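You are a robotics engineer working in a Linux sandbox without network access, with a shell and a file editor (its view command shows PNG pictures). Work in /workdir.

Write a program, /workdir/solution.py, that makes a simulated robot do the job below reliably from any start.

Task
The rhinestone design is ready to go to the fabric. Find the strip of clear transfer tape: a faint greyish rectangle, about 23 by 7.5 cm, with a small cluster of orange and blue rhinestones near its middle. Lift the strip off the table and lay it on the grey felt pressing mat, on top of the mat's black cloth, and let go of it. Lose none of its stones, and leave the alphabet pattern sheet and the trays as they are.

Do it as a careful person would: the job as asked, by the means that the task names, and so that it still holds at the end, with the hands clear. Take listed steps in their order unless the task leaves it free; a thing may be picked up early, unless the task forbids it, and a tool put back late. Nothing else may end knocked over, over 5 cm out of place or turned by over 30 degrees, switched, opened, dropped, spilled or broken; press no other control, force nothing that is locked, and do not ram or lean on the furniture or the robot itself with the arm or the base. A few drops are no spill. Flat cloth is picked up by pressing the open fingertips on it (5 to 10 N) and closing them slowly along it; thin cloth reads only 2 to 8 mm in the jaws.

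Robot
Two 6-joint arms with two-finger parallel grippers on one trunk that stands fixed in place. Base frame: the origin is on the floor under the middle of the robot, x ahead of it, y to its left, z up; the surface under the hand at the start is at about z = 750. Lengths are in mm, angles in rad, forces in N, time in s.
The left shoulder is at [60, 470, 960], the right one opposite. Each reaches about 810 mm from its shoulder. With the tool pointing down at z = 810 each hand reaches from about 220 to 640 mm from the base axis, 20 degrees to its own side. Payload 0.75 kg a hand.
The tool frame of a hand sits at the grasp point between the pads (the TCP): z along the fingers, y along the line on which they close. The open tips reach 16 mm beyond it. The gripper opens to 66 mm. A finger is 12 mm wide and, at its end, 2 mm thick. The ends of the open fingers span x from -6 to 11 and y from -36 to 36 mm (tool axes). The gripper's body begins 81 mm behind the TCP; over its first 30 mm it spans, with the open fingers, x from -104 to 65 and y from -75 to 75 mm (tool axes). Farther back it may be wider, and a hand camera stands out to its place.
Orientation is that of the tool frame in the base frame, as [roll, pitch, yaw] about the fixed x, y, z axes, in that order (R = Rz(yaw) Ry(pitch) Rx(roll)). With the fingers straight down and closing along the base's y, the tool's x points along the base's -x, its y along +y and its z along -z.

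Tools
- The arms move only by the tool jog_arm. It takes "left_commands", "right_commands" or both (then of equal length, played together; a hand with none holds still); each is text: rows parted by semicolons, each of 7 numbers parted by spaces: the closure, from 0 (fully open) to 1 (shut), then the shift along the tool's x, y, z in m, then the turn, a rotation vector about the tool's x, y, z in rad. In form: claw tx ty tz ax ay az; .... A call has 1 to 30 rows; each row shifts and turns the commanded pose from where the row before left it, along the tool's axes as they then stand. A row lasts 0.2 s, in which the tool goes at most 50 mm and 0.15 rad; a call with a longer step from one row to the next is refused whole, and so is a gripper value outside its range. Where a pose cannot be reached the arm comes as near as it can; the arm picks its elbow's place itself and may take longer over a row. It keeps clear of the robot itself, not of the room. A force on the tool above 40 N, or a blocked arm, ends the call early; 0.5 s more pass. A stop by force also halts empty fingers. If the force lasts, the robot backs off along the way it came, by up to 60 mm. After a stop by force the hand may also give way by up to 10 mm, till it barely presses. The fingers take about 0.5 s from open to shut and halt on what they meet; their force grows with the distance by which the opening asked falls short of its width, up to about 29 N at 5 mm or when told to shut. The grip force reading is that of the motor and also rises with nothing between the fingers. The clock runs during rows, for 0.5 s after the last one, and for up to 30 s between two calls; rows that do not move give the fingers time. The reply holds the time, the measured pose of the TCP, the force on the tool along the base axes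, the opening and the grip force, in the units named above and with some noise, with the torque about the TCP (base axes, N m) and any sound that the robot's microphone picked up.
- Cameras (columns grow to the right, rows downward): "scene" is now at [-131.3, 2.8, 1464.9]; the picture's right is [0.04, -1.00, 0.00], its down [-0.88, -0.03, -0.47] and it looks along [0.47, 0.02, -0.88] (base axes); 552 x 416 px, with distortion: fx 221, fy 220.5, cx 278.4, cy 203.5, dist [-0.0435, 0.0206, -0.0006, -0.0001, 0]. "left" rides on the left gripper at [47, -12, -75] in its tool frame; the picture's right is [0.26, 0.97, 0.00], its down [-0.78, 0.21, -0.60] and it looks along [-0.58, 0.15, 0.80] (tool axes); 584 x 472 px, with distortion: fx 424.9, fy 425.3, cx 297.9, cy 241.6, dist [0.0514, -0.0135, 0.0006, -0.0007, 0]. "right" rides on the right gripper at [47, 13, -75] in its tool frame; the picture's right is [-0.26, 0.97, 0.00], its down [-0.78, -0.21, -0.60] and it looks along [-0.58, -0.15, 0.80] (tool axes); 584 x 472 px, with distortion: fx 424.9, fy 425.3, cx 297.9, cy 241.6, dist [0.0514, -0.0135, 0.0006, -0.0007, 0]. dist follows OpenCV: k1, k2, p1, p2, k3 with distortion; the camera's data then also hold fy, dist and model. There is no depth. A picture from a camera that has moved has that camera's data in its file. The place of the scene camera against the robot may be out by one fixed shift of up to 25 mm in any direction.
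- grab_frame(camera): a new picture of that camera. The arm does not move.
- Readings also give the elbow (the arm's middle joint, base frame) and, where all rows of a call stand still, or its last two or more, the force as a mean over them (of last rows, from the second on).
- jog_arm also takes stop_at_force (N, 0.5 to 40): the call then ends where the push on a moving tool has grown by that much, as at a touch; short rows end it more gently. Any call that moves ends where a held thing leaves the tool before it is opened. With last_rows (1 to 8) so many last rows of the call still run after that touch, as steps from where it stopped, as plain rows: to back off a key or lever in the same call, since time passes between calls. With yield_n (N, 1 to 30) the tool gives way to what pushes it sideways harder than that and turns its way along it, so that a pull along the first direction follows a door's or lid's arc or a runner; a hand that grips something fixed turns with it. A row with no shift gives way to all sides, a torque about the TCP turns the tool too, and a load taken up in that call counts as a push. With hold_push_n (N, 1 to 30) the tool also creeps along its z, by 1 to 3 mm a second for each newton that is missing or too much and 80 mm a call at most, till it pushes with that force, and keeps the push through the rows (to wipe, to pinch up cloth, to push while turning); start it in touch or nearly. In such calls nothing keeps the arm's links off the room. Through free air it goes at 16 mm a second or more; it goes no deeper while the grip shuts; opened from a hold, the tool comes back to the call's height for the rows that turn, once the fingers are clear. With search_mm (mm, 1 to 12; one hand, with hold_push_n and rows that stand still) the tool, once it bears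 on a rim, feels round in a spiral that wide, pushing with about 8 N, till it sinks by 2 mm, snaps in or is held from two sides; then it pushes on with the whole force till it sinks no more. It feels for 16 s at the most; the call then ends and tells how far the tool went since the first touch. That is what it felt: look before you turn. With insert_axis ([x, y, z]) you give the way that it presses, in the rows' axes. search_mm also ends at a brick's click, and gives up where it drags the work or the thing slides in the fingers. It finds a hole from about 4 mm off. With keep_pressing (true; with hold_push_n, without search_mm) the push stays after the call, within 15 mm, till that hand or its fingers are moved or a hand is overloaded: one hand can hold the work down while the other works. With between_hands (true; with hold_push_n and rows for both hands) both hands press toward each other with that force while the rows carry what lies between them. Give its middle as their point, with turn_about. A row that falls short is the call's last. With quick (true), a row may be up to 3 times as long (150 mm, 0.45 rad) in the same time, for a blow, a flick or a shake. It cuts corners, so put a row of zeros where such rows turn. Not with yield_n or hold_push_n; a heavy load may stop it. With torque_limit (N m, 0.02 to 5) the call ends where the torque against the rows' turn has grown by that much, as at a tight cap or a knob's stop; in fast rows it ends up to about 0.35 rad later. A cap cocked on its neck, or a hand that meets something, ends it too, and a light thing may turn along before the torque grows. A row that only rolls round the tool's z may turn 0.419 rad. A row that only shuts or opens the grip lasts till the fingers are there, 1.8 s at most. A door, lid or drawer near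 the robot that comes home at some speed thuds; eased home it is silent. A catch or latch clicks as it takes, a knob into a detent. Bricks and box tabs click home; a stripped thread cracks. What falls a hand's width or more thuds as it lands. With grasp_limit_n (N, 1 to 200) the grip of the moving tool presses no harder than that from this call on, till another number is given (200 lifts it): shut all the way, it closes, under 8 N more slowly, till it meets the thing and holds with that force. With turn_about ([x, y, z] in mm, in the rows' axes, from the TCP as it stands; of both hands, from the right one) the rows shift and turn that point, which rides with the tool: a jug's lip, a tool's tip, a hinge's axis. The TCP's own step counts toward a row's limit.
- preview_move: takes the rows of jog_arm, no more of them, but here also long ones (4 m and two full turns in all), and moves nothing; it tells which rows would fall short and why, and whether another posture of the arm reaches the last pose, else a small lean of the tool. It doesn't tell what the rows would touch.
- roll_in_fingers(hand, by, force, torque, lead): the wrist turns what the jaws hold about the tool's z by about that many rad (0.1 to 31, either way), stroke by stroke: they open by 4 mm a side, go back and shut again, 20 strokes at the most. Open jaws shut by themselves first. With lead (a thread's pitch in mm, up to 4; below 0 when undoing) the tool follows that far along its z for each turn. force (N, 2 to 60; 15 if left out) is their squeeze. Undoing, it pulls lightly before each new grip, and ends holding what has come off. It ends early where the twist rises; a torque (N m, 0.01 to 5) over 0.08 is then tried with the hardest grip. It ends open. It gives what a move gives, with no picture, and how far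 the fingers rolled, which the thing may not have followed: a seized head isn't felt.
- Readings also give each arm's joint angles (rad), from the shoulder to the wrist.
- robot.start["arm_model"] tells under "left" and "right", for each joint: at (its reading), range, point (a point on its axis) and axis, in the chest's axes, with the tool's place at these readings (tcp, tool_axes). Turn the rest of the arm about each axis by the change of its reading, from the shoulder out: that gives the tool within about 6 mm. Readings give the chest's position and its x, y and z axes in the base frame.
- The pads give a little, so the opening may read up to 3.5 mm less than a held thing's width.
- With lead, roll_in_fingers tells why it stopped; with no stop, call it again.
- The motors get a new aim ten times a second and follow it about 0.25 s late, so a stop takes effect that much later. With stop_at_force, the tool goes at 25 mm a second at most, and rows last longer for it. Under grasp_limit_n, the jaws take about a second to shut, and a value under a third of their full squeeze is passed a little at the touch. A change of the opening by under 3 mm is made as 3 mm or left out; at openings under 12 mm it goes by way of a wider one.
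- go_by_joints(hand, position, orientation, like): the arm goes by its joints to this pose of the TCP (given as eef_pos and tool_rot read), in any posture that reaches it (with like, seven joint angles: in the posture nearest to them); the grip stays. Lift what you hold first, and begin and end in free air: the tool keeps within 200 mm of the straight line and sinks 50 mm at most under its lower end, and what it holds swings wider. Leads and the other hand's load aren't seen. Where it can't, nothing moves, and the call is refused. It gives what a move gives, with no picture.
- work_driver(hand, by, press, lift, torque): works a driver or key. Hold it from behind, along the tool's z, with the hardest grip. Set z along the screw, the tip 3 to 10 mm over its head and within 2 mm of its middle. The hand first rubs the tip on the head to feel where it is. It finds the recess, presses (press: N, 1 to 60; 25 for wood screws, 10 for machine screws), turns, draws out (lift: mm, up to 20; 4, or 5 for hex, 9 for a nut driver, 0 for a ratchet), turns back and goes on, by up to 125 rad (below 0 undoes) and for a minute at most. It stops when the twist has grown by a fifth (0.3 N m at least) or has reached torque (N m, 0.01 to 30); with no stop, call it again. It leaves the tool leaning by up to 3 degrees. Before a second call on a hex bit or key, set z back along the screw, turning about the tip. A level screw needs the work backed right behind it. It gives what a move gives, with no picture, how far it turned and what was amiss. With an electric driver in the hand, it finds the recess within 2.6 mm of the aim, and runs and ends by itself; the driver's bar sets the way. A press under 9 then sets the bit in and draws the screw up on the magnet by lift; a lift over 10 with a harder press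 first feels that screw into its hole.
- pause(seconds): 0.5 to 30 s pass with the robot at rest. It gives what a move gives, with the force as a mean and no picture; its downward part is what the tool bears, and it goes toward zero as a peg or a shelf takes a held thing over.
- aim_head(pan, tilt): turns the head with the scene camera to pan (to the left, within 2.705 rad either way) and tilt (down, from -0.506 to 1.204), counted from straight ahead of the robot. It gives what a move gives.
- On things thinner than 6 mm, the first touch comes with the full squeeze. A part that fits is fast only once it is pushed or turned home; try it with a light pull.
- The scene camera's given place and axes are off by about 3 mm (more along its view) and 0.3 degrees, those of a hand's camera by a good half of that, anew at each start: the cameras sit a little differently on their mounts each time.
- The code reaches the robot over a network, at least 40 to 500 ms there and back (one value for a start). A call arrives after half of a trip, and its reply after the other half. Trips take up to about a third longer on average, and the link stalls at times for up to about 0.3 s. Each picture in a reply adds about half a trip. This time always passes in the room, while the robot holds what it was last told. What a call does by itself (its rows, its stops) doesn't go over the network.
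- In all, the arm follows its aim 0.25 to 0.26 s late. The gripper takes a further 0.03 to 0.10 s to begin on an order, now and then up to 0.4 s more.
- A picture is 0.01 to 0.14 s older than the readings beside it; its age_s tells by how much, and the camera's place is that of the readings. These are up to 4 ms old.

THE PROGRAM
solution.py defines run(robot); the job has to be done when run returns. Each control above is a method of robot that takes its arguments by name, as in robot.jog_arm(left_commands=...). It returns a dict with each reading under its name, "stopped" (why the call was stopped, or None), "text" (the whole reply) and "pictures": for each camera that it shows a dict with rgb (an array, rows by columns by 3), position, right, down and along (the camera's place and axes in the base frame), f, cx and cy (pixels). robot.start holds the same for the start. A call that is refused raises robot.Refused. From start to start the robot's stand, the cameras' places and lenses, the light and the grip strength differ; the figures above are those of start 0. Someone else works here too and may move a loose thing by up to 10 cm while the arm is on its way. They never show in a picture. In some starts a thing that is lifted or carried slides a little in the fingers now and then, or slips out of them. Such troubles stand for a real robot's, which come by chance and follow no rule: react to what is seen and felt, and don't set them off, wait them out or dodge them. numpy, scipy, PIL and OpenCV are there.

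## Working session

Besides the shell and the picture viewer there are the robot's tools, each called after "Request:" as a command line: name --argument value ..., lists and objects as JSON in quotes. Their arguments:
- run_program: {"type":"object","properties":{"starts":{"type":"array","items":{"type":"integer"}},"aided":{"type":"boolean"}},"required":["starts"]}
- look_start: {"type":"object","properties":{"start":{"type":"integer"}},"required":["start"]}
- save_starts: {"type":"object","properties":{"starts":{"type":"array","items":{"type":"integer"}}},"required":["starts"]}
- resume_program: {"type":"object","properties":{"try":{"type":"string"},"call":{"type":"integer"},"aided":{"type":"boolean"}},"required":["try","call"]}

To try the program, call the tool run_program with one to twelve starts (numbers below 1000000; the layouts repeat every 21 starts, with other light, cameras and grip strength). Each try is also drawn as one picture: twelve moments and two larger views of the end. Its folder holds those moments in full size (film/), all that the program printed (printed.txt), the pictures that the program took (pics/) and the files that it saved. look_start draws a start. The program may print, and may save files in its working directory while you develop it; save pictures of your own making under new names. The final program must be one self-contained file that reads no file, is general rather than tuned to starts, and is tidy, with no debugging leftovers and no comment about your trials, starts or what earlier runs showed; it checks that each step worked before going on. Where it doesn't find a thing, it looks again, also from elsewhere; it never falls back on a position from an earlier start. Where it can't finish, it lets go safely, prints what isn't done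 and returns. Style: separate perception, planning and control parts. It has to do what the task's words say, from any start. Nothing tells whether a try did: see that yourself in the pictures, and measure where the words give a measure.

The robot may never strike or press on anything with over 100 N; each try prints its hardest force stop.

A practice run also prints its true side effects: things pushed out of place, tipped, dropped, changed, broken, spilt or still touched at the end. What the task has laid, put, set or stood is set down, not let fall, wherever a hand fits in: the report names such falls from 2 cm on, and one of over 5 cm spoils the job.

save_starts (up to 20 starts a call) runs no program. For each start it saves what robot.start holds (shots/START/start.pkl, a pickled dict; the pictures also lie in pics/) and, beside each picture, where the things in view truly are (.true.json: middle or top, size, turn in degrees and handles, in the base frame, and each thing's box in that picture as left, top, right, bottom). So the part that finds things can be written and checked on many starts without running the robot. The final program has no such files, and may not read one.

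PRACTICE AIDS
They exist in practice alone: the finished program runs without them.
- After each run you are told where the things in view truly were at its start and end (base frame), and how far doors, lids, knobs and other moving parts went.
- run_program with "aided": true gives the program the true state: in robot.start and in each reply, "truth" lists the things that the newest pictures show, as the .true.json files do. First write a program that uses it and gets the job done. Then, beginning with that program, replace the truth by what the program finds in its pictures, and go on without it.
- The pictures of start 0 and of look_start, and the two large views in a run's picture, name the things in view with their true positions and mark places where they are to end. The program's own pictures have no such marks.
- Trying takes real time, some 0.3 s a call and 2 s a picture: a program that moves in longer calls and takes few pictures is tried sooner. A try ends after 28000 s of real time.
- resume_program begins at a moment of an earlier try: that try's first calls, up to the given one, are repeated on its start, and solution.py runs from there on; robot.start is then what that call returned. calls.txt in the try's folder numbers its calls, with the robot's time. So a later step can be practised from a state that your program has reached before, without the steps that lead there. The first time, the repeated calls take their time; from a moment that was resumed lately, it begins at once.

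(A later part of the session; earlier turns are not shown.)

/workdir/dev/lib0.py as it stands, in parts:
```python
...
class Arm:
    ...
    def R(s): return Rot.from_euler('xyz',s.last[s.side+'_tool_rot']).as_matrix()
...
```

View /workdir/v.png

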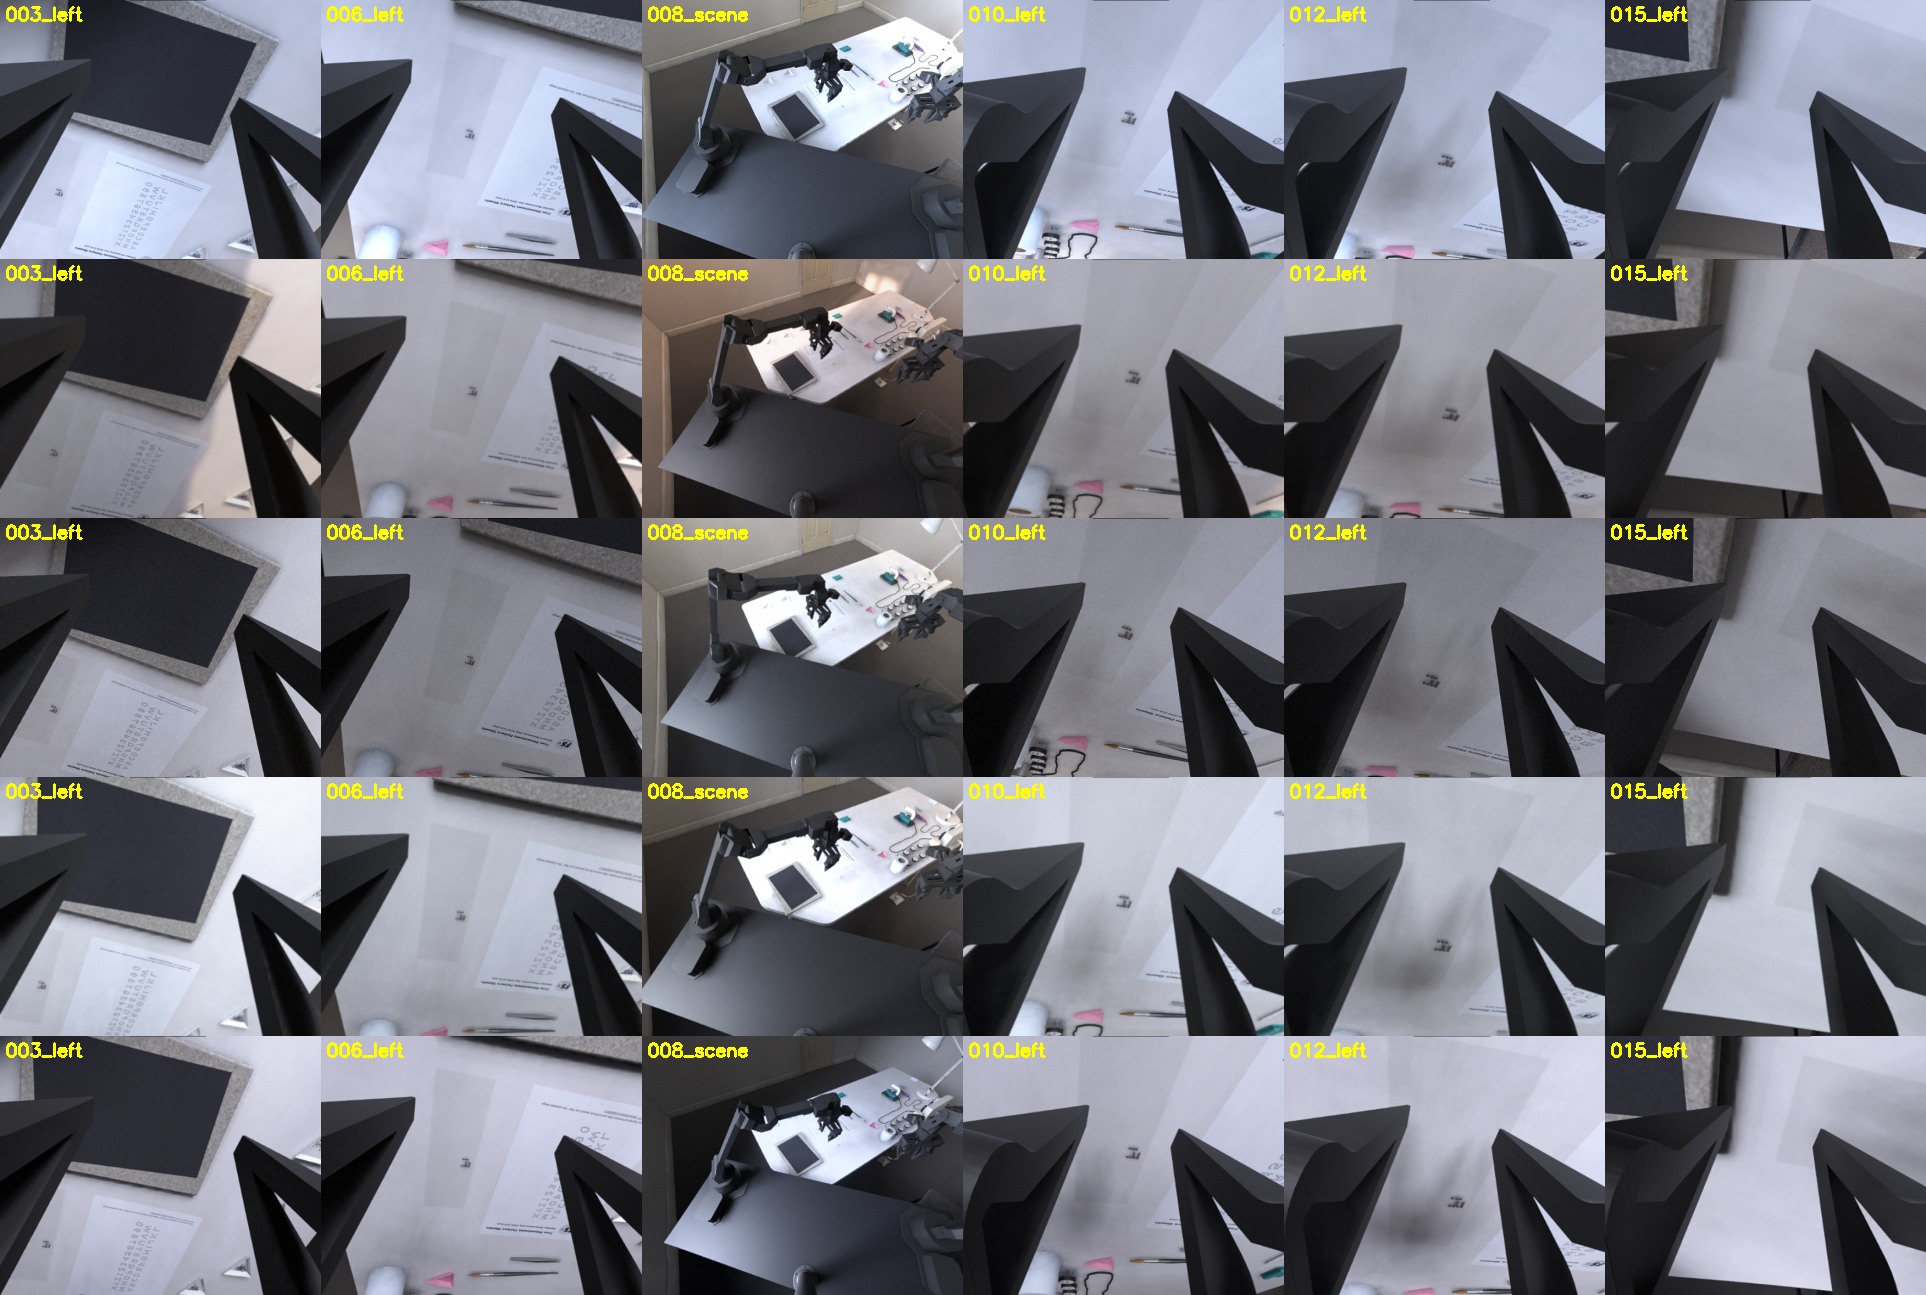

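```bash
cd /workdir; cat > dev/perc.py <<'E'
import copy
from dataclasses import dataclass, replace

import cv2
import numpy as np
from scipy import ndimage
from scipy.optimize import least_squares
from scipy.spatial.transform import Rotation

TABLE_Z = 750.0
TAPE_SIZE = (227.0, 70.0)
TAPE_CONTRAST = 0.05
CLOTH_CONTRAST = 0.5


def heading(angle):
    return np.array([np.cos(angle), np.sin(angle), 0.0])


def turn(vector):
    return Rotation.from_rotvec(vector).as_matrix()


@dataclass
class Rectangle:
    """A level rectangle; yaw is the direction of its length."""
    centre: np.ndarray
    yaw: float
    length: float
    width: float

    def point(self, along, across=0.0):
        return self.centre + along * heading(self.yaw) + across * heading(self.yaw + np.pi / 2)

    def corners(self):
        a, b = self.length / 2, self.width / 2
        return np.array([self.point(-a, -b), self.point(a, -b), self.point(a, b), self.point(-a, b)])


class View:
    def __init__(self, picture):
        self.rgb = np.asarray(picture["rgb"])
        self.position = np.array(picture["position"], float)
        axes = np.column_stack([picture[k] for k in ("right", "down", "along")])
        self.read_axes = self.axes = Rotation.from_matrix(axes).as_matrix()
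        self.lens = np.array([[picture["f"], 0, picture["cx"]],
                              [0, picture.get("fy", picture["f"]), picture["cy"]], [0, 0, 1.0]])
        self.dist = np.array(picture.get("dist", np.zeros(5)), float)
        self.grey = self.rgb.astype(np.float32).mean(axis=2)
        self.shade = np.log(self.grey + 5)
        self.tilt = np.zeros(2)

    def tilted(self, tilt):
        view = copy.copy(self)
        view.tilt = np.array(tilt, float)
        view.axes = turn([*tilt, 0.0]) @ self.read_axes
        return view

    def project(self, points):
        local = (points - self.position) @ self.axes
        depth = np.maximum(local[..., 2], 1e-3)
        x, y = np.clip(local[..., 0] / depth, -2, 2), np.clip(local[..., 1] / depth, -2, 2)
        k1, k2, p1, p2, k3 = self.dist
        r2 = x * x + y * y
        gain = 1 + r2 * (k1 + r2 * (k2 + r2 * k3))
        u = x * gain + 2 * p1 * x * y + p2 * (r2 + 2 * x * x)
        v = y * gain + 2 * p2 * x * y + p1 * (r2 + 2 * y * y)
        pixels = np.stack([u * self.lens[0, 0] + self.lens[0, 2], v * self.lens[1, 1] + self.lens[1, 2]], -1)
        pixels[local[..., 2] < 5] = -10
        return pixels

    def rays(self, pixels):
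        flat = cv2.undistortPoints(np.asarray(pixels, float).reshape(-1, 1, 2), self.lens, self.dist)[:, 0]
        return np.column_stack([flat, np.ones(len(flat))])

    def on_plane(self, pixels, z):
        rays = self.rays(pixels) @ self.axes.T
        return self.position + rays * ((z - self.position[2]) / np.minimum(rays[:, 2:], -1e-3))

    def plan(self, image, centre, yaw, along, across):
        """The image as seen on a level plane: rows follow `along`, columns `across`."""
        grid = centre + along[:, None, None] * heading(yaw) + across[None, :, None] * heading(yaw + np.pi / 2)
        pixels = self.project(grid).astype(np.float32)
        return cv2.remap(image, pixels[..., 0], pixels[..., 1], cv2.INTER_LINEAR, borderValue=np.nan)


def table_shade(view):
    """Log brightness of the bright surfaces; NaN on fingers, floor, mat and near them."""
    smooth = cv2.GaussianBlur(view.grey, (0, 0), 1.5)
    dark = (smooth < 0.5 * np.percentile(smooth, 80)).astype(np.uint8)
    dark = cv2.morphologyEx(dark, cv2.MORPH_OPEN, np.ones((11, 11), np.uint8))
    shade = cv2.GaussianBlur(view.shade, (0, 0), 0.8)
    shade[cv2.dilate(dark, np.ones((11, 11), np.uint8)) > 0] = np.nan
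    return shade


def steps(plan, span, limit):
    """Brightness step along the columns, clipped so that strong edges do not outvote faint ones."""
    kernel = np.r_[-np.ones(span), 0, np.ones(span)] / span
    step = ndimage.correlate1d(plan, kernel, axis=1, mode="constant", cval=np.nan)
    seen = np.isfinite(step)
    return np.clip(np.where(seen, step, 0), -limit, limit), seen


def trace_edge(view, shade, a, b, reach, contrast):
    """Find the dark-to-bright edge near a-b (bright on its right). Returns pixels on it and its strength."""
    length = np.linalg.norm(b - a)
    yaw = np.arctan2(*(b - a)[1::-1])
    grain = np.clip(np.linalg.norm((a + b) / 2 - view.position) / view.lens[0, 0], 0.4, 2.0) * 0.75
    along = np.arange(3, length - 3, grain)
    across = np.arange(-reach - 6 * grain, reach + 6 * grain, grain)
    step, seen = steps(view.plan(shade, a, yaw, along, -across), 4, 1.5 * contrast)
    groups = np.array_split(np.arange(len(along)), max(4, int(length / 14)))
    profile = np.array([step[g].mean(axis=0) for g in groups]) / contrast
    cover = np.array([seen[g].mean(axis=0) for g in groups])
    place = np.array([along[g].mean() for g in groups])
    columns = np.arange(5, len(across) - 5)
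    share = place / length
    lines = np.rint(columns[:, None, None] * (1 - share) + columns[None, :, None] * share).astype(int)
    rows = np.arange(len(groups))
    total = profile[rows, lines].sum(axis=2)
    line = lines[np.unravel_index(total.argmax(), total.shape)]
    raw, _ = steps(view.plan(shade, a, yaw, along, -across), 3, np.inf)
    points = []
    for g, group in enumerate(groups):
        c = line[g]
        if cover[g, c - 3:c + 4].min() < 0.9 or profile[g, c] < 0.25:
            continue
        local = ndimage.gaussian_filter1d(raw[group].mean(axis=0), 1.0)
        c += local[c - 2:c + 3].argmax() - 2
        bend = local[c - 1] - 2 * local[c] + local[c + 1]
        if bend < 0 and local[c] >= max(local[c - 1], local[c + 1]):
            offset = across[c] + grain * (local[c - 1] - local[c + 1]) / (2 * bend)
            points.append(a + place[g] * heading(yaw) - offset * heading(yaw + np.pi / 2))
    pixels = view.project(np.array(points)) if len(points) >= 2 else np.zeros((0, 2))
    return pixels, len(pixels) / len(groups)


@dataclass
class Fit:
    shape: Rectangle
    view: View
    support: np.ndarray
    scatter: float
    doubt: np.ndarray = None


def solve_rectangle(view, shape, edges, size, size_doubt, tilt, tilt_doubt):
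    """The level rectangle, and the camera's tilt error, that explain the traced edges."""
    side = np.concatenate([np.full(len(e), i) for i, e in enumerate(edges)]).astype(int)
    rays = view.rays(np.vstack(edges))
    z = shape.centre[2]

    def unpack(x):
        return Rectangle(np.array([x[2], x[3], z]), x[4], x[5], x[6])

    def misfit(x):
        corners = unpack(x).corners() - view.position
        normals = np.cross(corners, np.roll(corners, -1, axis=0)) @ turn([x[0], x[1], 0.0]) @ view.read_axes
        normals /= np.linalg.norm(normals[:, :2], axis=1, keepdims=True)
        return view.lens[0, 0] * (rays * normals[side]).sum(axis=1)

    start = np.r_[view.tilt, shape.centre[:2], shape.yaw, shape.length, shape.width]
    expected = np.r_[tilt, start[2:5], size]
    doubt = np.r_[tilt_doubt, tilt_doubt, 40, 40, 0.3, size_doubt]

    def residuals(x):
        e = misfit(x) / 0.5
        return np.r_[e / (1 + (e / 2) ** 2) ** 0.25, (x - expected) / doubt]

    result = least_squares(residuals, start, x_scale=doubt)
    x = result.x
    spread = np.sqrt(np.diag(np.linalg.inv(result.jac.T @ result.jac)))
    return unpack(x), view.tilted(x[:2]), float(np.median(abs(misfit(x)))), spread


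def fit_rectangle(view, shade, corners, contrast, reaches, size, size_doubt, tilt_doubt):
    tilt = view.tilt
    lengthwise = corners[1] - corners[0] + corners[2] - corners[3]
    shape = Rectangle(corners.mean(axis=0), np.arctan2(lengthwise[1], lengthwise[0]), *size)
    for reach in reaches:
        traced = [trace_edge(view, shade, corners[i], corners[(i + 1) % 4], reach, contrast) for i in range(4)]
        edges, support = [t[0] for t in traced], np.array([t[1] for t in traced])
        if sum(len(e) > 0 for e in edges) < 2:
            return None
        shape, view, scatter, spread = solve_rectangle(view, shape, edges, size, size_doubt, tilt, tilt_doubt)
        corners = shape.corners()
    return Fit(shape, view, support, scatter, spread)


def dark_spots(view, shade, grain=1.5):
    """Small dark spots that stand alone on the table, darkest first."""
    xs, ys = np.arange(100, 900, grain), np.arange(-500, 600, grain)
    origin = np.array([0.0, 0.0, TABLE_Z])
    plan = view.plan(shade, origin, 0.0, xs, ys)
    seen = np.isfinite(plan).astype(np.float32)
    plan = np.nan_to_num(plan)

    def blur(sigma):
        weight = cv2.GaussianBlur(seen, (0, 0), sigma / grain)
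        return cv2.GaussianBlur(plan, (0, 0), sigma / grain) / np.maximum(weight, 1e-3), weight

    (fine, fine_weight), (coarse, _) = blur(4.0), blur(14.0)
    depth = np.where(fine_weight > 0.8, coarse - fine, 0)
    peaks = np.argwhere((depth > 0.05) & (depth == ndimage.maximum_filter(depth, 15)))
    ring = np.rint(22 / grain * np.array([heading(a)[:2] for a in np.linspace(0, 2 * np.pi, 24, False)]))
    spots = []
    for peak in peaks:
        around = tuple(np.clip(peak + ring.astype(int), 0, np.array(plan.shape) - 1).T)
        levels = fine[around][fine_weight[around] > 0.8]
        if len(levels) >= 10:
            standing = np.percentile(levels, 5) - fine[tuple(peak)]
            if standing > 0.06:
                spots.append((standing, np.array([xs[peak[0]], ys[peak[1]], TABLE_Z])))
    return [spot for _, spot in sorted(spots, key=lambda s: -s[0])]


def strip_around(view, shade, spot, grain=1.25):
    """Corners of the faint strip that surrounds a spot, or None."""
    along, across = np.arange(-85, 85, 2 * grain), np.arange(-80, 80, grain)
    yaws = np.radians(np.arange(-4, 184, 1.5))
    sides = np.array([steps(view.plan(shade, spot, yaw, along, across), 3, TAPE_CONTRAST)[0].mean(axis=0)
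                      for yaw in yaws]) / TAPE_CONTRAST
    falling = ndimage.maximum_filter1d(-sides, 3, axis=0)
    rising = ndimage.maximum_filter1d(sides, 3, axis=0)
    gap = across[None, :] - across[:, None]
    allowed = (abs(gap / TAPE_SIZE[1] - 1) < 0.2) & (across[:, None] < -4) & (across[None, :] > 4)
    pairs = np.where(allowed, np.minimum(falling[:, :, None], rising[:, None, :])
                     + 0.2 * (falling[:, :, None] + rising[:, None, :]), 0)
    k, i, j = np.unravel_index(pairs.argmax(), pairs.shape)
    if pairs[k, i, j] < 0.25:
        return None
    near = slice(max(k - 1, 0), k + 2)
    yaw = (yaws[near][(-sides[near, i]).argmax()] + yaws[near][sides[near, j].argmax()]) / 2
    width = across[j] - across[i]
    middle = spot + (across[i] + across[j]) / 2 * heading(yaw + np.pi / 2)
    along, across = np.arange(-190, 190, grain), np.arange(-width / 2 + 5, width / 2 - 5, grain)
    ends = np.array([steps(view.plan(shade, middle, yaw - np.pi / 2 + skew, across, along), 3,
                           TAPE_CONTRAST)[0].mean(axis=0) for skew in [0.0]]) / TAPE_CONTRAST
    falling, rising = (-ends).max(axis=0), ends.max(axis=0)
    gap = along[None, :] - along[:, None]
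    allowed = (abs(gap / TAPE_SIZE[0] - 1) < 0.25) & (along[:, None] < -50) & (along[None, :] > 50)
    pairs = np.where(allowed, falling[:, None] + rising[None, :] - 0.8 * abs(gap / width - TAPE_SIZE[0] / TAPE_SIZE[1]) / 3.2, -9)
    i, j = np.unravel_index(pairs.argmax(), pairs.shape)
    centre = middle + (along[i] + along[j]) / 2 * heading(yaw)
    return Rectangle(centre, yaw, along[j] - along[i], width).corners()


def find_tape(view):
    shade = table_shade(view)
    fits = []
    for spot in dark_spots(view, shade)[:8]:
        corners = strip_around(view, shade, spot)
        if corners is None:
            continue
        fit = fit_rectangle(view, shade, corners, TAPE_CONTRAST, (9, 4), TAPE_SIZE, (8, 3), 0.06)
        if fit:
            fits.append((fit, spot))
    return fits
E
cat > dev/t1.py <<'E'
import sys,pickle,time,glob; sys.path.insert(0,'dev')
from perc import *
np.set_printoptions(precision=2,suppress=True,linewidth=200)
ims=[]
for s in range(8):
    log=pickle.load(open(f'runs/008_start{s}/log.pkl','rb'))
    for name,r,last in log:
        if name not in('over','hover90'): continue
        v=View(r['pictures']['left']); t0=time.time()
        fits=find_tape(v)
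        tr=[t for t in r['truth'] if t['name']=='transfer tape'][0]['centre']
        im=v.rgb.copy()
        for f,spot in fits:
            print(s,name,'err',f.shape.centre[:2]-tr[:2],'yaw %.1f %.1fx%.1f'%(np.degrees(f.shape.yaw),f.shape.length,f.shape.width),'tilt',np.degrees(f.view.tilt),'+-',np.degrees(f.doubt[:2]),f.support,'%.2f'%f.scatter,'%.1fs'%(time.time()-t0))
            cv2.polylines(im,[np.rint(f.view.project(f.shape.corners())).astype(np.int32)],True,(255,0,0),1)
        if not fits: print(s,name,'none')
        ims.append(im)
cv2.imwrite('v.png',cv2.resize(np.vstack([np.hstack(ims[i:i+4]) for i in range(0,16,4)]),None,fx=.7,fy=.7,interpolation=cv2.INTER_AREA)[:,:,::-1])
E
python3 dev/t1.py
```

```text
0 over err [413.17 -39.98] yaw 138.8 227.1x68.7 tilt [-3.27 -2.67] +- [2.19 0.83] [0.44 0.   0.19 0.5 ] 0.45 0.7s
0 over err [-6.71 -8.83] yaw 130.1 226.4x68.2 tilt [-1.25  2.22] +- [0.67 0.72] [1. 1. 1. 1.] 0.05 0.7s
0 over err [ 359.82 -162.59] yaw 49.0 226.8x70.0 tilt [ 1.99 -1.7 ] +- [1.28 1.2 ] [0.12 0.   0.   0.75] 0.10 0.7s
0 over err [340.83  -2.32] yaw 29.0 219.9x69.9 tilt [ 1.42 -5.3 ] +- [1.49 0.62] [0.87 0.5  0.33 0.5 ] 0.28 0.7s
0 over err [ 95.66 -22.49] yaw 38.8 226.9x71.7 tilt [2.31 4.85] +- [1.7  0.66] [0.5  0.8  0.12 0.  ] 0.26 0.7s
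0 hover90 err [ 440.95 -307.61] yaw 48.3 226.9x68.8 tilt [-4.82 -0.36] +- [1.29 1.02] [0.33 0.5  0.53 0.  ] 0.39 0.7s
0 hover90 err [ 51.87 -69.85] yaw 131.5 225.8x66.7 tilt [-7.2 -0.9] +- [0.82 0.7 ] [1.   0.   0.38 1.  ] 0.08 0.7s
0 hover90 err [ 408.69 -441.04] yaw 131.6 227.0x72.6 tilt [-0.51  1.56] +- [2.41 2.33] [0.69 0.   0.44 0.  ] 0.44 0.7s
0 hover90 err [ 382.57 -419.63] yaw 132.2 227.2x72.5 tilt [-2.1   2.88] +- [0.9  0.89] [0.94 0.4  0.56 0.  ] 0.64 0.7s
0 hover90 err [162.75 -50.33] yaw 37.7 227.0x70.0 tilt [-2.12  2.08] +- [1.92 1.43] [0.25 0.   0.   0.5 ] 0.15 0.7s
0 hover90 err [ 319.93 -318.25] yaw 124.9 227.0x69.9 tilt [ 0.29 -0.15] +- [2.78 2.04] [0.12 0.   0.62 0.  ] 0.57 0.7s
1 over err [305.94  67.04] yaw 59.3 227.2x69.2 tilt [-10.27   1.31] +- [1.09 0.82] [0.12 0.   0.12 0.5 ] 0.34 0.6s
1 over err [ 2.02 -3.1 ] yaw 131.9 225.7x68.0 tilt [-1.17 -0.2 ] +- [0.67 0.69] [1. 1. 1. 1.] 0.06 0.6s
1 over err [356.53  -1.27] yaw 48.8 226.9x70.2 tilt [0.56 1.84] +- [0.98 0.63] [0.5  0.   0.38 0.6 ] 0.40 0.6s
1 over err [307.71 -58.23] yaw 42.0 227.0x70.9 tilt [2.96 0.5 ] +- [2.19 1.58] [0.69 0.   0.44 0.  ] 0.18 0.6s
1 over err [-58.78  72.37] yaw 131.9 227.0x68.0 tilt [-0.34 -0.86] +- [2.23 2.39] [0.56 0.   0.62 0.  ] 0.06 0.6s
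1 hover90 err [ 257.6  -198.81] yaw 40.4 230.1x70.1 tilt [ 1.8  -0.47] +- [0.93 0.67] [0.   0.5  0.28 0.75] 0.13 0.7s
1 hover90 err [ 0.19 -1.65] yaw 131.7 227.0x67.7 tilt [-1.28  0.09] +- [0.49 0.51] [0.94 0.   0.31 1.  ] 0.04 0.7s
1 hover90 err [ 369.11 -358.55] yaw 134.4 227.0x70.9 tilt [-0.77 -0.27] +- [2.49 2.26] [0.56 0.   0.44 0.  ] 0.69 0.7s
1 hover90 err [ 308.78 -453.82] yaw 133.4 227.0x65.6 tilt [-5.56  3.35] +- [1.83 2.8 ] [0.94 0.   0.62 0.  ] 1.19 0.7s
1 hover90 err [ 292.41 -289.95] yaw 138.6 227.0x69.0 tilt [-0.2   0.45] +- [2.36 2.41] [0.75 0.   0.38 0.  ] 0.44 0.7s
1 hover90 err [ 319.34 -275.15] yaw 130.1 226.9x69.0 tilt [ 5.32 -4.44] +- [1.93 1.39] [0.38 0.5  0.38 0.  ] 0.53 0.7s
2 over err [376.75  44.89] yaw 38.1 226.7x68.9 tilt [-2.63 -0.85] +- [1.74 0.84] [0.25 0.   0.12 0.75] 0.47 0.8s
2 over err [ 416.41 -323.58] yaw -2.8 226.5x70.0 tilt [-2.71 -1.49] +- [2.27 2.34] [0.25 0.   0.   0.4 ] 0.28 0.8s
2 over err [ 20.04 151.62] yaw 36.5 227.0x64.4 tilt [-2.61 -5.66] +- [2.95 1.97] [0.25 0.   0.31 0.  ] 0.41 0.8s
2 over err [-12.18 -13.24] yaw 129.0 225.3x67.8 tilt [-2.33  3.88] +- [0.68 0.73] [1. 1. 1. 1.] 0.17 0.8s
2 over err [ 338.55 -136.71] yaw 26.3 226.9x71.1 tilt [ 6.06 -3.46] +- [1.48 1.25] [0.25 0.   0.38 0.6 ] 0.11 0.8s
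2 over err [148.8  -56.31] yaw 34.9 227.2x69.6 tilt [-0.86  1.95] +- [2.09 1.44] [0.44 0.5  0.12 0.  ] 0.21 0.8s
2 hover90 err [ 351.76 -251.68] yaw 36.5 255.7x62.5 tilt [-0.89 -0.1 ] +- [1.07 0.54] [0.39 0.5  0.11 0.75] 0.60 0.7s
2 hover90 err [-16.09  -7.01] yaw 127.8 227.0x67.3 tilt [-1.88  4.01] +- [1.22 0.99] [0.94 0.   0.19 0.75] 0.11 0.7s
2 hover90 err [ 283.78 -441.24] yaw 53.7 227.0x70.0 tilt [-0.83  1.44] +- [0.94 1.31] [0.   0.5  0.19 0.  ] 0.07 0.7s
2 hover90 err [ 383.93 -443.28] yaw 130.2 227.0x73.3 tilt [-0.86  1.89] +- [2.33 2.38] [0.75 0.   0.5  0.  ] 0.53 0.7s
2 hover90 err [ 413.01 -551.77] yaw 129.2 227.0x66.8 tilt [-2.64 -1.81] +- [2.1  2.59] [0.56 0.   0.5  0.  ] 1.14 0.7s
2 hover90 err [ 305.6  -336.31] yaw 131.9 227.0x67.9 tilt [ 0.95 -0.32] +- [2.43 2.38] [0.44 0.   0.12 0.  ] 0.70 0.7s
2 hover90 err [ 382.6  -442.16] yaw 129.9 227.0x72.7 tilt [-0.57  1.87] +- [2.36 2.37] [0.62 0.   0.44 0.  ] 0.39 0.7s
3 over err [ 490.01 -357.54] yaw 143.2 225.9x65.8 tilt [  4.4  -11.94] +- [1.2  1.05] [0.62 1.   0.31 0.  ] 0.27 0.8s
3 over err [ 417.85 -183.56] yaw 55.8 226.8x70.0 tilt [-0.08 -5.13] +- [0.9  1.05] [0.29 0.   0.   1.  ] 0.45 0.8s
3 over err [ 6.43 -4.8 ] yaw 132.7 229.3x68.8 tilt [-1.27 -1.08] +- [0.69 0.68] [0.94 1.   1.   1.  ] 0.11 0.8s
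3 over err [ 222.59 -319.29] yaw 136.6 226.9x70.0 tilt [0.46 0.44] +- [1.9  2.19] [0.38 0.5  0.   0.  ] 0.22 0.8s
3 over err [ 189.62 -114.8 ] yaw 53.7 227.0x68.1 tilt [-10.54   0.45] +- [0.95 0.73] [0.56 0.75 0.12 0.  ] 0.19 0.8s
3 over err [376.01 -17.16] yaw 47.2 227.0x69.6 tilt [-2.41  1.36] +- [0.91 0.57] [0.19 0.   0.44 0.75] 0.34 0.8s
3 over err [ 300.  -383.6] yaw 134.0 227.4x70.0 tilt [-0.72 -5.14] +- [1.63 1.76] [0.56 0.75 0.   0.  ] 0.21 0.8s
3 over err [349.76 -23.14] yaw 36.6 227.0x71.4 tilt [ 6.49 -1.87] +- [2.26 1.69] [0.44 0.   0.62 0.  ] 0.40 0.8s
3 hover90 err [ 191.78 -162.62] yaw 62.2 225.6x70.0 tilt [-2.49  4.65] +- [0.43 0.91] [0.44 0.5  0.   0.5 ] 0.21 0.8s
3 hover90 err [3.63 1.8 ] yaw 132.9 227.0x68.0 tilt [-0.72 -0.78] +- [0.48 0.5 ] [0.94 0.   0.62 1.  ] 0.10 0.8s
3 hover90 err [ 300.39 -290.42] yaw 139.7 227.0x63.4 tilt [-2.23  2.86] +- [2.36 2.42] [0.81 0.   0.31 0.  ] 1.16 0.8s
3 hover90 err [ 377.69 -346.87] yaw 134.5 227.0x69.9 tilt [-0.46 -0.58] +- [2.54 2.15] [0.69 0.   0.56 0.  ] 0.61 0.8s
3 hover90 err [ 299.77 -291.3 ] yaw 139.3 227.0x61.2 tilt [-2.51  3.45] +- [2.36 2.39] [0.81 0.   0.38 0.  ] 0.97 0.8s
4 over err [ 0.09 -1.21] yaw 132.1 229.3x69.1 tilt [-1.85 -1.17] +- [0.65 0.66] [1. 1. 1. 1.] 0.07 0.7s
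4 over err [ 312.91 -128.09] yaw 80.2 226.9x69.6 tilt [-5.82  1.98] +- [1.53 0.92] [0.12 0.5  0.24 0.  ] 0.29 0.7s
4 over err [316.09 -97.12] yaw 41.4 227.0x69.7 tilt [ 0.98 -1.99] +- [2.22 1.59] [0.5  0.   0.38 0.  ] 0.17 0.7s
4 over err [188.5  -69.05] yaw 34.3 226.9x68.1 tilt [-0.79 -6.03] +- [1.16 0.81] [0.41 0.   0.18 0.75] 0.29 0.7s
4 over err [ 183.12 -111.96] yaw 53.2 227.0x67.9 tilt [-11.37   0.4 ] +- [0.95 0.72] [0.56 0.75 0.12 0.  ] 0.26 0.7s
4 over err [329.4  -44.71] yaw 38.9 226.6x70.4 tilt [ 4.95 -2.13] +- [1.66 1.12] [0.81 0.   0.38 0.4 ] 0.32 0.7s
4 over err [333.86 -44.43] yaw 36.9 226.9x70.7 tilt [ 5.39 -2.5 ] +- [1.61 1.09] [0.87 0.   0.53 0.4 ] 0.31 0.7s
4 hover90 err [ 348.26 -324.5 ] yaw 136.9 227.0x68.6 tilt [-1.6  -1.78] +- [2.51 2.26] [0.31 0.   0.44 0.  ] 0.45 0.6s
4 hover90 err [-0.7   0.89] yaw 132.2 227.0x68.7 tilt [-2.02 -0.97] +- [0.48 0.51] [0.94 0.   0.56 1.  ] 0.06 0.6s
4 hover90 err [ 350.38 -318.86] yaw 131.8 227.0x67.4 tilt [ 1.72 -2.85] +- [2.59 1.96] [0.56 0.   0.56 0.  ] 0.49 0.6s
4 hover90 err [ 327.06 -268.84] yaw 132.8 226.9x70.0 tilt [ 6.23 -6.72] +- [1.68 1.41] [0.   0.75 0.38 0.  ] 0.57 0.6s
4 hover90 err [ 307.12 -277.22] yaw 139.1 226.5x68.0 tilt [ 2.84 -3.53] +- [1.85 1.67] [0.69 0.5  0.38 0.  ] 0.37 0.6s
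5 over err [338.69   3.95] yaw 31.7 227.0x69.4 tilt [-1.08 -3.88] +- [2.45 1.79] [0.62 0.   0.31 0.  ] 0.40 0.7s
5 over err [ -6.41 -13.87] yaw 129.5 230.7x69.0 tilt [-2.27  1.36] +- [0.66 0.7 ] [1. 1. 1. 1.] 0.21 0.7s
5 over err [ 344.47 -103.83] yaw 41.3 227.0x70.0 tilt [-0.79  0.78] +- [1.94 1.21] [0.   0.   0.56 0.6 ] 0.15 0.7s
5 over err [ 166.57 -110.46] yaw 39.8 225.3x67.8 tilt [-5.76 -0.03] +- [0.92 0.72] [0.44 0.5  0.12 0.5 ] 0.26 0.7s
5 over err [ 334.94 -507.86] yaw 124.9 225.5x65.2 tilt [-5.84 -3.33] +- [1.64 2.01] [0.5  0.5  0.31 0.  ] 0.58 0.7s
5 over err [271.7  -39.98] yaw 34.3 227.0x68.7 tilt [-2.65 -2.97] +- [2.48 1.85] [0.82 0.   0.24 0.  ] 0.25 0.7s
5 hover90 err [ 302.88 -175.95] yaw 21.5 229.3x70.0 tilt [ 4.97 -3.42] +- [2.13 0.72] [0.44 0.5  0.   0.5 ] 0.33 0.8s
5 hover90 err [ 49.42 -76.04] yaw 131.1 227.1x74.7 tilt [-7.82 -1.87] +- [0.49 0.52] [1.   0.   0.12 1.  ] 0.15 0.8s
5 hover90 err [ 291.54 -300.07] yaw 126.4 227.0x69.4 tilt [ 0.72 -0.94] +- [2.69 2.12] [0.25 0.   0.62 0.  ] 0.94 0.8s
5 hover90 err [ 373.42 -414.56] yaw 131.0 227.0x71.7 tilt [-0.83  0.72] +- [2.39 2.33] [0.94 0.   0.5  0.  ] 0.66 0.8s
5 hover90 err [ 322.46 -497.23] yaw 129.9 226.1x70.0 tilt [-1.34 -1.56] +- [1.68 2.17] [0.  0.5 0.  0.5] 0.10 0.8s
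5 hover90 err [ 373.02 -414.04] yaw 131.0 227.0x71.7 tilt [-0.83  0.71] +- [2.39 2.33] [0.94 0.   0.5  0.  ] 0.68 0.8s
6 over err [340.77  75.69] yaw 48.4 227.3x69.0 tilt [-3.03 -2.43] +- [1.91 1.01] [0.19 0.   0.12 0.5 ] 0.16 0.8s
6 over err [ 340.17 -229.91] yaw 86.0 226.9x70.0 tilt [-3.11  1.  ] +- [2.59 1.93] [0.12 0.4  0.   0.  ] 0.47 0.8s
6 over err [0.6  2.15] yaw 133.8 229.3x69.1 tilt [ 3.42 -1.66] +- [0.67 0.66] [1. 1. 1. 1.] 0.12 0.8s
6 over err [206.92 -78.45] yaw 46.9 224.2x69.8 tilt [-2.06 -3.27] +- [0.91 0.75] [0.38 0.5  0.19 0.75] 0.11 0.8s
6 over err [312.33 -45.21] yaw 49.2 227.0x70.7 tilt [ 6.07 -0.2 ] +- [2.46 1.5 ] [0.88 0.   0.38 0.  ] 0.37 0.8s
6 over err [243.61 -36.74] yaw 45.7 227.0x69.1 tilt [-1.42 -3.51] +- [2.63 1.69] [0.69 0.   0.25 0.  ] 0.21 0.8s
6 over err [ 311.8 -302.8] yaw 86.1 227.0x70.1 tilt [ 1.07 -1.59] +- [2.39 2.41] [0.   0.5  0.31 0.  ] 0.22 0.8s
6 hover90 err [ 362.8  -232.14] yaw 79.2 226.9x70.0 tilt [-4.28  1.19] +- [0.86 1.16] [0.33 0.8  0.   0.  ] 0.15 0.4s
6 hover90 err [4.04 1.9 ] yaw 134.5 227.0x69.9 tilt [ 3.62 -1.55] +- [0.48 0.48] [0.94 0.   0.38 1.  ] 0.08 0.4s
6 hover90 err [ 320.22 -406.06] yaw 137.3 226.8x70.3 tilt [ 1.62 -4.07] +- [1.38 1.92] [0.31 0.5  0.25 0.  ] 0.29 0.4s
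7 over err [10.28  9.57] yaw 134.8 229.7x69.3 tilt [ 3.33 -3.86] +- [0.7  0.66] [1. 1. 1. 1.] 0.08 0.7s
7 over err [357.65  84.64] yaw 45.7 226.9x68.6 tilt [-2.56 -5.34] +- [1.96 1.01] [0.19 0.   0.12 0.75] 0.37 0.7s
7 over err [-74.03  59.37] yaw 134.8 227.0x68.9 tilt [-0.24 -0.37] +- [2.32 2.33] [0.62 0.   0.62 0.  ] 0.05 0.7s
7 over err [ 299.55 -104.38] yaw 63.0 227.0x69.5 tilt [-3.17  0.73] +- [0.66 0.59] [0.56 0.75 0.5  0.  ] 0.30 0.7s
7 over err [390.8    7.15] yaw 47.9 227.0x70.0 tilt [ 2.51 -2.34] +- [2.44 1.43] [0.31 0.   0.5  0.  ] 0.54 0.7s
7 hover90 err [ 56.97 -47.78] yaw 135.3 227.0x64.8 tilt [2.73 0.79] +- [2.42 2.32] [0.56 0.   0.38 0.  ] 0.16 0.7s
7 hover90 err [ 434.43 -352.41] yaw 137.8 227.0x71.2 tilt [ 1.58 -1.82] +- [1.03 0.81] [0.94 0.4  0.5  0.  ] 0.53 0.7s
7 hover90 err [ 417.63 -348.87] yaw 137.9 227.0x71.7 tilt [-0.97  0.04] +- [2.6  2.11] [0.62 0.   0.56 0.  ] 0.41 0.7s
7 hover90 err [ 336.82 -279.65] yaw 141.9 227.0x71.2 tilt [ 0.47 -0.15] +- [2.51 2.23] [0.62 0.   0.5  0.  ] 0.62 0.7s
7 hover90 err [ 434.38 -352.3 ] yaw 137.8 227.0x71.2 tilt [ 1.6  -1.83] +- [1.02 0.81] [0.94 0.4  0.5  0.  ] 0.47 0.7s
7 hover90 err [ 334.83 -279.53] yaw 140.2 227.0x69.6 tilt [-0.34 -0.13] +- [2.55 2.18] [0.88 0.   0.56 0.  ] 0.80 0.7s
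```

```bash
cd /workdir; cat > dev/t2.py <<'E'
import sys,pickle,time,glob; sys.path.insert(0,'dev')
from perc import *
np.set_printoptions(precision=1,suppress=True,linewidth=200)
def rect(t):
    oc=np.array(t['own_corners']); a=oc[1]-oc[0]+oc[2]-oc[3]; b=oc[2]-oc[1]+oc[3]-oc[0]
    if np.linalg.norm(a)<np.linalg.norm(b): a,b=b,a
    return Rectangle(oc.mean(0),np.arctan2(a[1],a[0]),np.linalg.norm(a)/2,np.linalg.norm(b)/2)
def truepose(v,shade,rc,con,tcp,x0,reaches):
    x=x0.copy(); p0=v.position.copy()
    def mk(x):
        w=copy.copy(v); R=turn(x[:3]); w.axes=R@v.read_axes; w.position=tcp+R@(p0-tcp)+x[3:]; return w
    for reach in reaches:
        w=mk(x); C=rc.corners()
        tr=[trace_edge(w,shade,C[i],C[(i+1)%4],reach,con) for i in range(4)]
        side=np.concatenate([np.full(len(e[0]),i) for i,e in enumerate(tr)]).astype(int); rays=v.rays(np.vstack([e[0] for e in tr]))
        def f(x):
            w=mk(x); c=C-w.position; n=np.cross(c,np.roll(c,-1,0))@w.axes; n/=np.linalg.norm(n[:,:2],axis=1,keepdims=True)
            e=425*(rays*n[side]).sum(1)/0.2
            return np.r_[e/(1+(e/2)**2)**.25,(x-x0)/[.06,.06,.06,10,10,10]]
        x=least_squares(f,x,x_scale=[.01]*3+[1]*3).x
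    return x,[round(t[1],1) for t in tr],mk(x)
if __name__=='__main__':
  ims=[]
  for s in range(8):
    log=pickle.load(open(f'runs/008_start{s}/log.pkl','rb'))
    T={t['name']:t for l in log for t in l[1]['truth'] if 'own_corners' in t}
    x=np.zeros(6)
    for name,r,last in log:
        if name=='scene': continue
        v=View(r['pictures']['left']); tcp=np.array(last['left_eef_pos'])
        if name=='cloth':
            x,sup,w=truepose(v,cv2.GaussianBlur(v.shade,(0,0),.8),rc:=rect(T['black patch']),0.5,tcp,x,(14,8,4))
        else:
            rc=rect(T['transfer tape']); rc.length=225.5; rc.width=68.3
            x,sup,w=truepose(v,table_shade(v),rc,0.05,tcp,x,(12,5,3))
        print(s,f'{name:8s} rot',np.degrees(x[:3]),'pos',x[3:],sup)
        im=v.rgb.copy(); cv2.polylines(im,[np.rint(w.project(np.array([rc.corners()[i]*(1-k)+rc.corners()[(i+1)%4]*k for i in range(4) for k in np.linspace(0,1,20)]))).astype(np.int32)],True,(255,0,0),1)
        if s in(0,5): ims.append(v.rgb if name.startswith('hov') else im)
  cv2.imwrite('v.png',np.vstack([np.hstack([cv2.cvtColor(cv2.createCLAHE(6,(4,4)).apply(cv2.cvtColor(i,7)),8) for i in ims[k+2:k+5]]) for k in (0,5)]))
E
python3 dev/t2.py
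```

```text
0 cloth    rot [-1.6  1.8  3.5] pos [-2.8  0.  -0.5] [0.8, 0.5, 1.0, 1.0]
0 over     rot [-1.1  2.5  3.2] pos [-1.3  1.2  0.3] [1.0, 1.0, 1.0, 1.0]
0 hover90  rot [-1.5  3.   3.8] pos [-48.5  39.7  37.2] [1.0, 0.0, 0.4, 1.0]
0 hover40  rot [5.1 9.5 8.4] pos [-55.1  33.5  48.2] [0.7, 0.0, 0.1, 0.0]Traceback (most recent call last):
  File "/workdir/dev/t2.py", line 35, in <module>
    x,sup,w=truepose(v,table_shade(v),rc,0.05,tcp,x,(12,5,3))
            ~~~~~~~~^^^^^^^^^^^^^^^^^^^^^^^^^^^^^^^^^^^^^^^^^
  File "/workdir/dev/t2.py", line 15, in truepose
    side=np.concatenate([np.full(len(e[0]),i) for i,e in enumerate(tr)]).astype(int); rays=v.rays(np.vstack([e[0] for e in tr]))
                                                                                           ~~~~~~^^^^^^^^^^^^^^^^^^^^^^^^^^^^^^^
  File "/workdir/dev/perc.py", line 73, in rays
    flat = cv2.undistortPoints(np.asarray(pixels, float).reshape(-1, 1, 2), self.lens, self.dist)[:, 0]
           ~~~~~~~~~~~~~~~~~~~^^^^^^^^^^^^^^^^^^^^^^^^^^^^^^^^^^^^^^^^^^^^^^^^^^^^^^^^^^^^^^^^^^^
cv2.error: OpenCV(4.12.0) /io/opencv/modules/calib3d/src/undistort.dispatch.cpp:347: error: (-215:Assertion failed) CV_IS_MAT(_src) && CV_IS_MAT(_dst) && (_src->rows == 1 || _src->cols == 1) && (_dst->rows == 1 || _dst->cols == 1) && _src->cols + _src->rows - 1 == _dst->rows + _dst->cols - 1 && (CV_MAT_TYPE(_src->type) == CV_32FC2 || CV_MAT_TYPE(_src->type) == CV_64FC2) && (CV_MAT_TYPE(_dst->type) == CV_32FC2 || CV_MAT_TYPE(_dst->type) == CV_64FC2) in function 'cvUndistortPointsInternal'
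```

View /workdir/v.png

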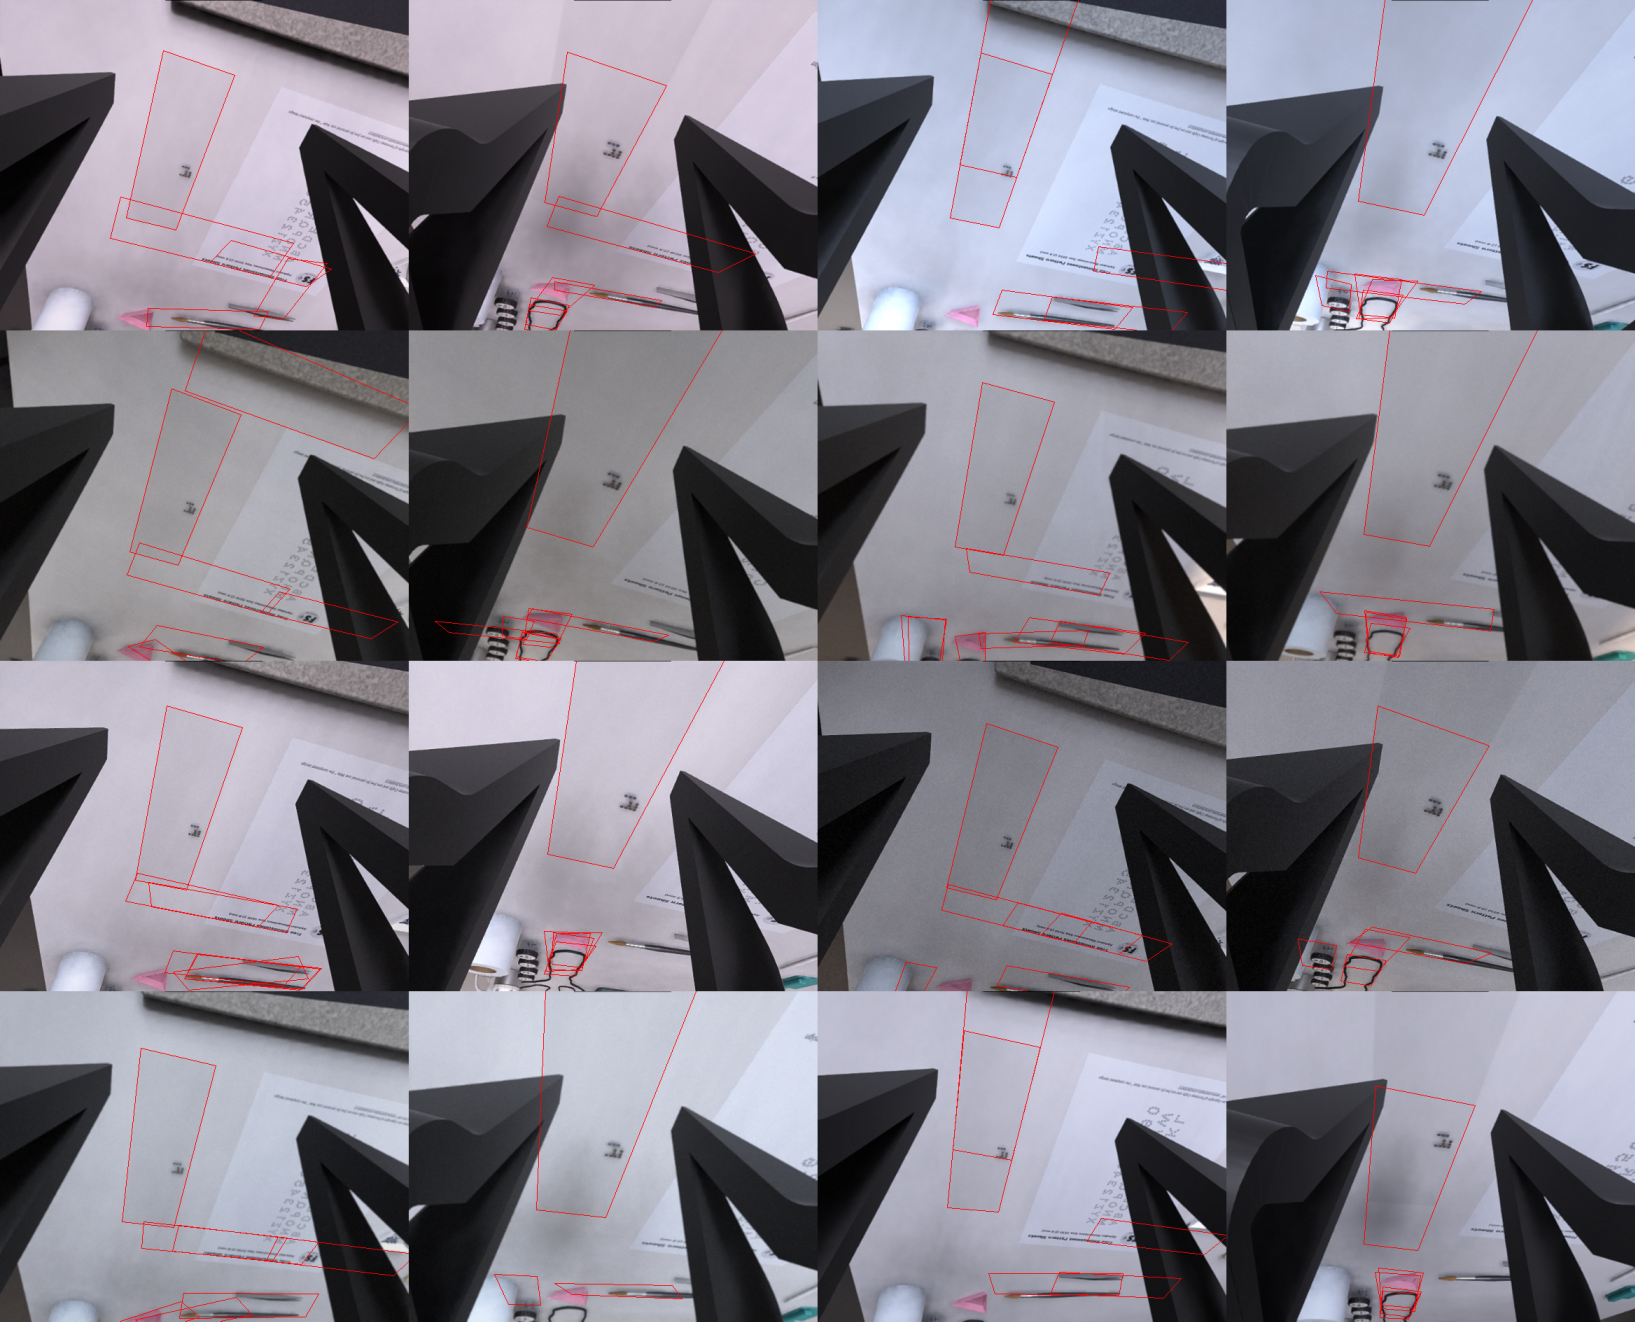

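```bash
cd /workdir; sed -i "s/x,sup,w=truepose(v,table_shade(v),rc,0.05,tcp,x,(12,5,3))/x,sup,w=truepose(v,table_shade(v),rc,0.05,tcp,x if name=='over' else xo,(12,5,3) if name=='over' else (4,3)); xo=x if name=='over' else xo/" dev/t2.py; python3 dev/t2.py
```

```text
0 cloth    rot [-1.6  1.8  3.5] pos [-2.8  0.  -0.5] [0.8, 0.5, 1.0, 1.0]
0 over     rot [-1.1  2.5  3.2] pos [-1.3  1.2  0.3] [1.0, 1.0, 1.0, 1.0]
0 hover90  rot [-1.6  2.9  3.8] pos [ 0.4  3.  -0.8] [0.9, 0.0, 0.1, 1.0]
0 hover40  rot [-1.6  2.6  3.9] pos [ 0.9  3.4 -0.8] [0.9, 0.5, 0.0, 1.0]
0 along    rot [-1.1  2.7  3.8] pos [-1.7  3.3 -0.3] [0.2, 1.0, 0.0, 0.0]
1 cloth    rot [-1.5 -0.6  1.3] pos [-5.   0.8  2. ] [0.6, 0.4, 0.9, 1.0]
1 over     rot [-0.9  0.   1.3] pos [-4.1 -1.4  2.7] [1.0, 1.0, 1.0, 1.0]
1 hover90  rot [-1.3  0.1  1.4] pos [-4.4  1.2  2.2] [0.9, 0.0, 0.4, 1.0]
1 hover40  rot [-1.2  0.1  1.5] pos [-3.4  0.4  2.5] [0.8, 0.5, 0.4, 0.0]
1 along    rot [-1.3 -0.1  1.5] pos [-1.4  0.5  2.5] [0.2, 1.0, 0.0, 0.0]
2 cloth    rot [2.3 8.7 4.6] pos [36.7 -7.4 17.1] [0.8, 0.3, 0.9, 0.0]
2 over     rot [1.9 8.8 4.9] pos [36.9 -7.6 17.4] [0.0, 0.0, 0.0, 0.8]Traceback (most recent call last):
  File "/workdir/dev/t2.py", line 35, in <module>
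    x,sup,w=truepose(v,table_shade(v),rc,0.05,tcp,x if name=='over' else xo,(12,5,3) if name=='over' else (4,3)); xo=x if name=='over' else xo
            ~~~~~~~~^^^^^^^^^^^^^^^^^^^^^^^^^^^^^^^^^^^^^^^^^^^^^^^^^^^^^^^^^^^^^^^^^^^^^^^^^^^^^^^^^^^^^^^^^^^^
  File "/workdir/dev/t2.py", line 15, in truepose
    side=np.concatenate([np.full(len(e[0]),i) for i,e in enumerate(tr)]).astype(int); rays=v.rays(np.vstack([e[0] for e in tr]))
                                                                                           ~~~~~~^^^^^^^^^^^^^^^^^^^^^^^^^^^^^^^
  File "/workdir/dev/perc.py", line 73, in rays
    flat = cv2.undistortPoints(np.asarray(pixels, float).reshape(-1, 1, 2), self.lens, self.dist)[:, 0]
           ~~~~~~~~~~~~~~~~~~~^^^^^^^^^^^^^^^^^^^^^^^^^^^^^^^^^^^^^^^^^^^^^^^^^^^^^^^^^^^^^^^^^^^
cv2.error: OpenCV(4.12.0) /io/opencv/modules/calib3d/src/undistort.dispatch.cpp:347: error: (-215:Assertion failed) CV_IS_MAT(_src) && CV_IS_MAT(_dst) && (_src->rows == 1 || _src->cols == 1) && (_dst->rows == 1 || _dst->cols == 1) && _src->cols + _src->rows - 1 == _dst->rows + _dst->cols - 1 && (CV_MAT_TYPE(_src->type) == CV_32FC2 || CV_MAT_TYPE(_src->type) == CV_64FC2) && (CV_MAT_TYPE(_dst->type) == CV_32FC2 || CV_MAT_TYPE(_dst->type) == CV_64FC2) in function 'cvUndistortPointsInternal'
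```

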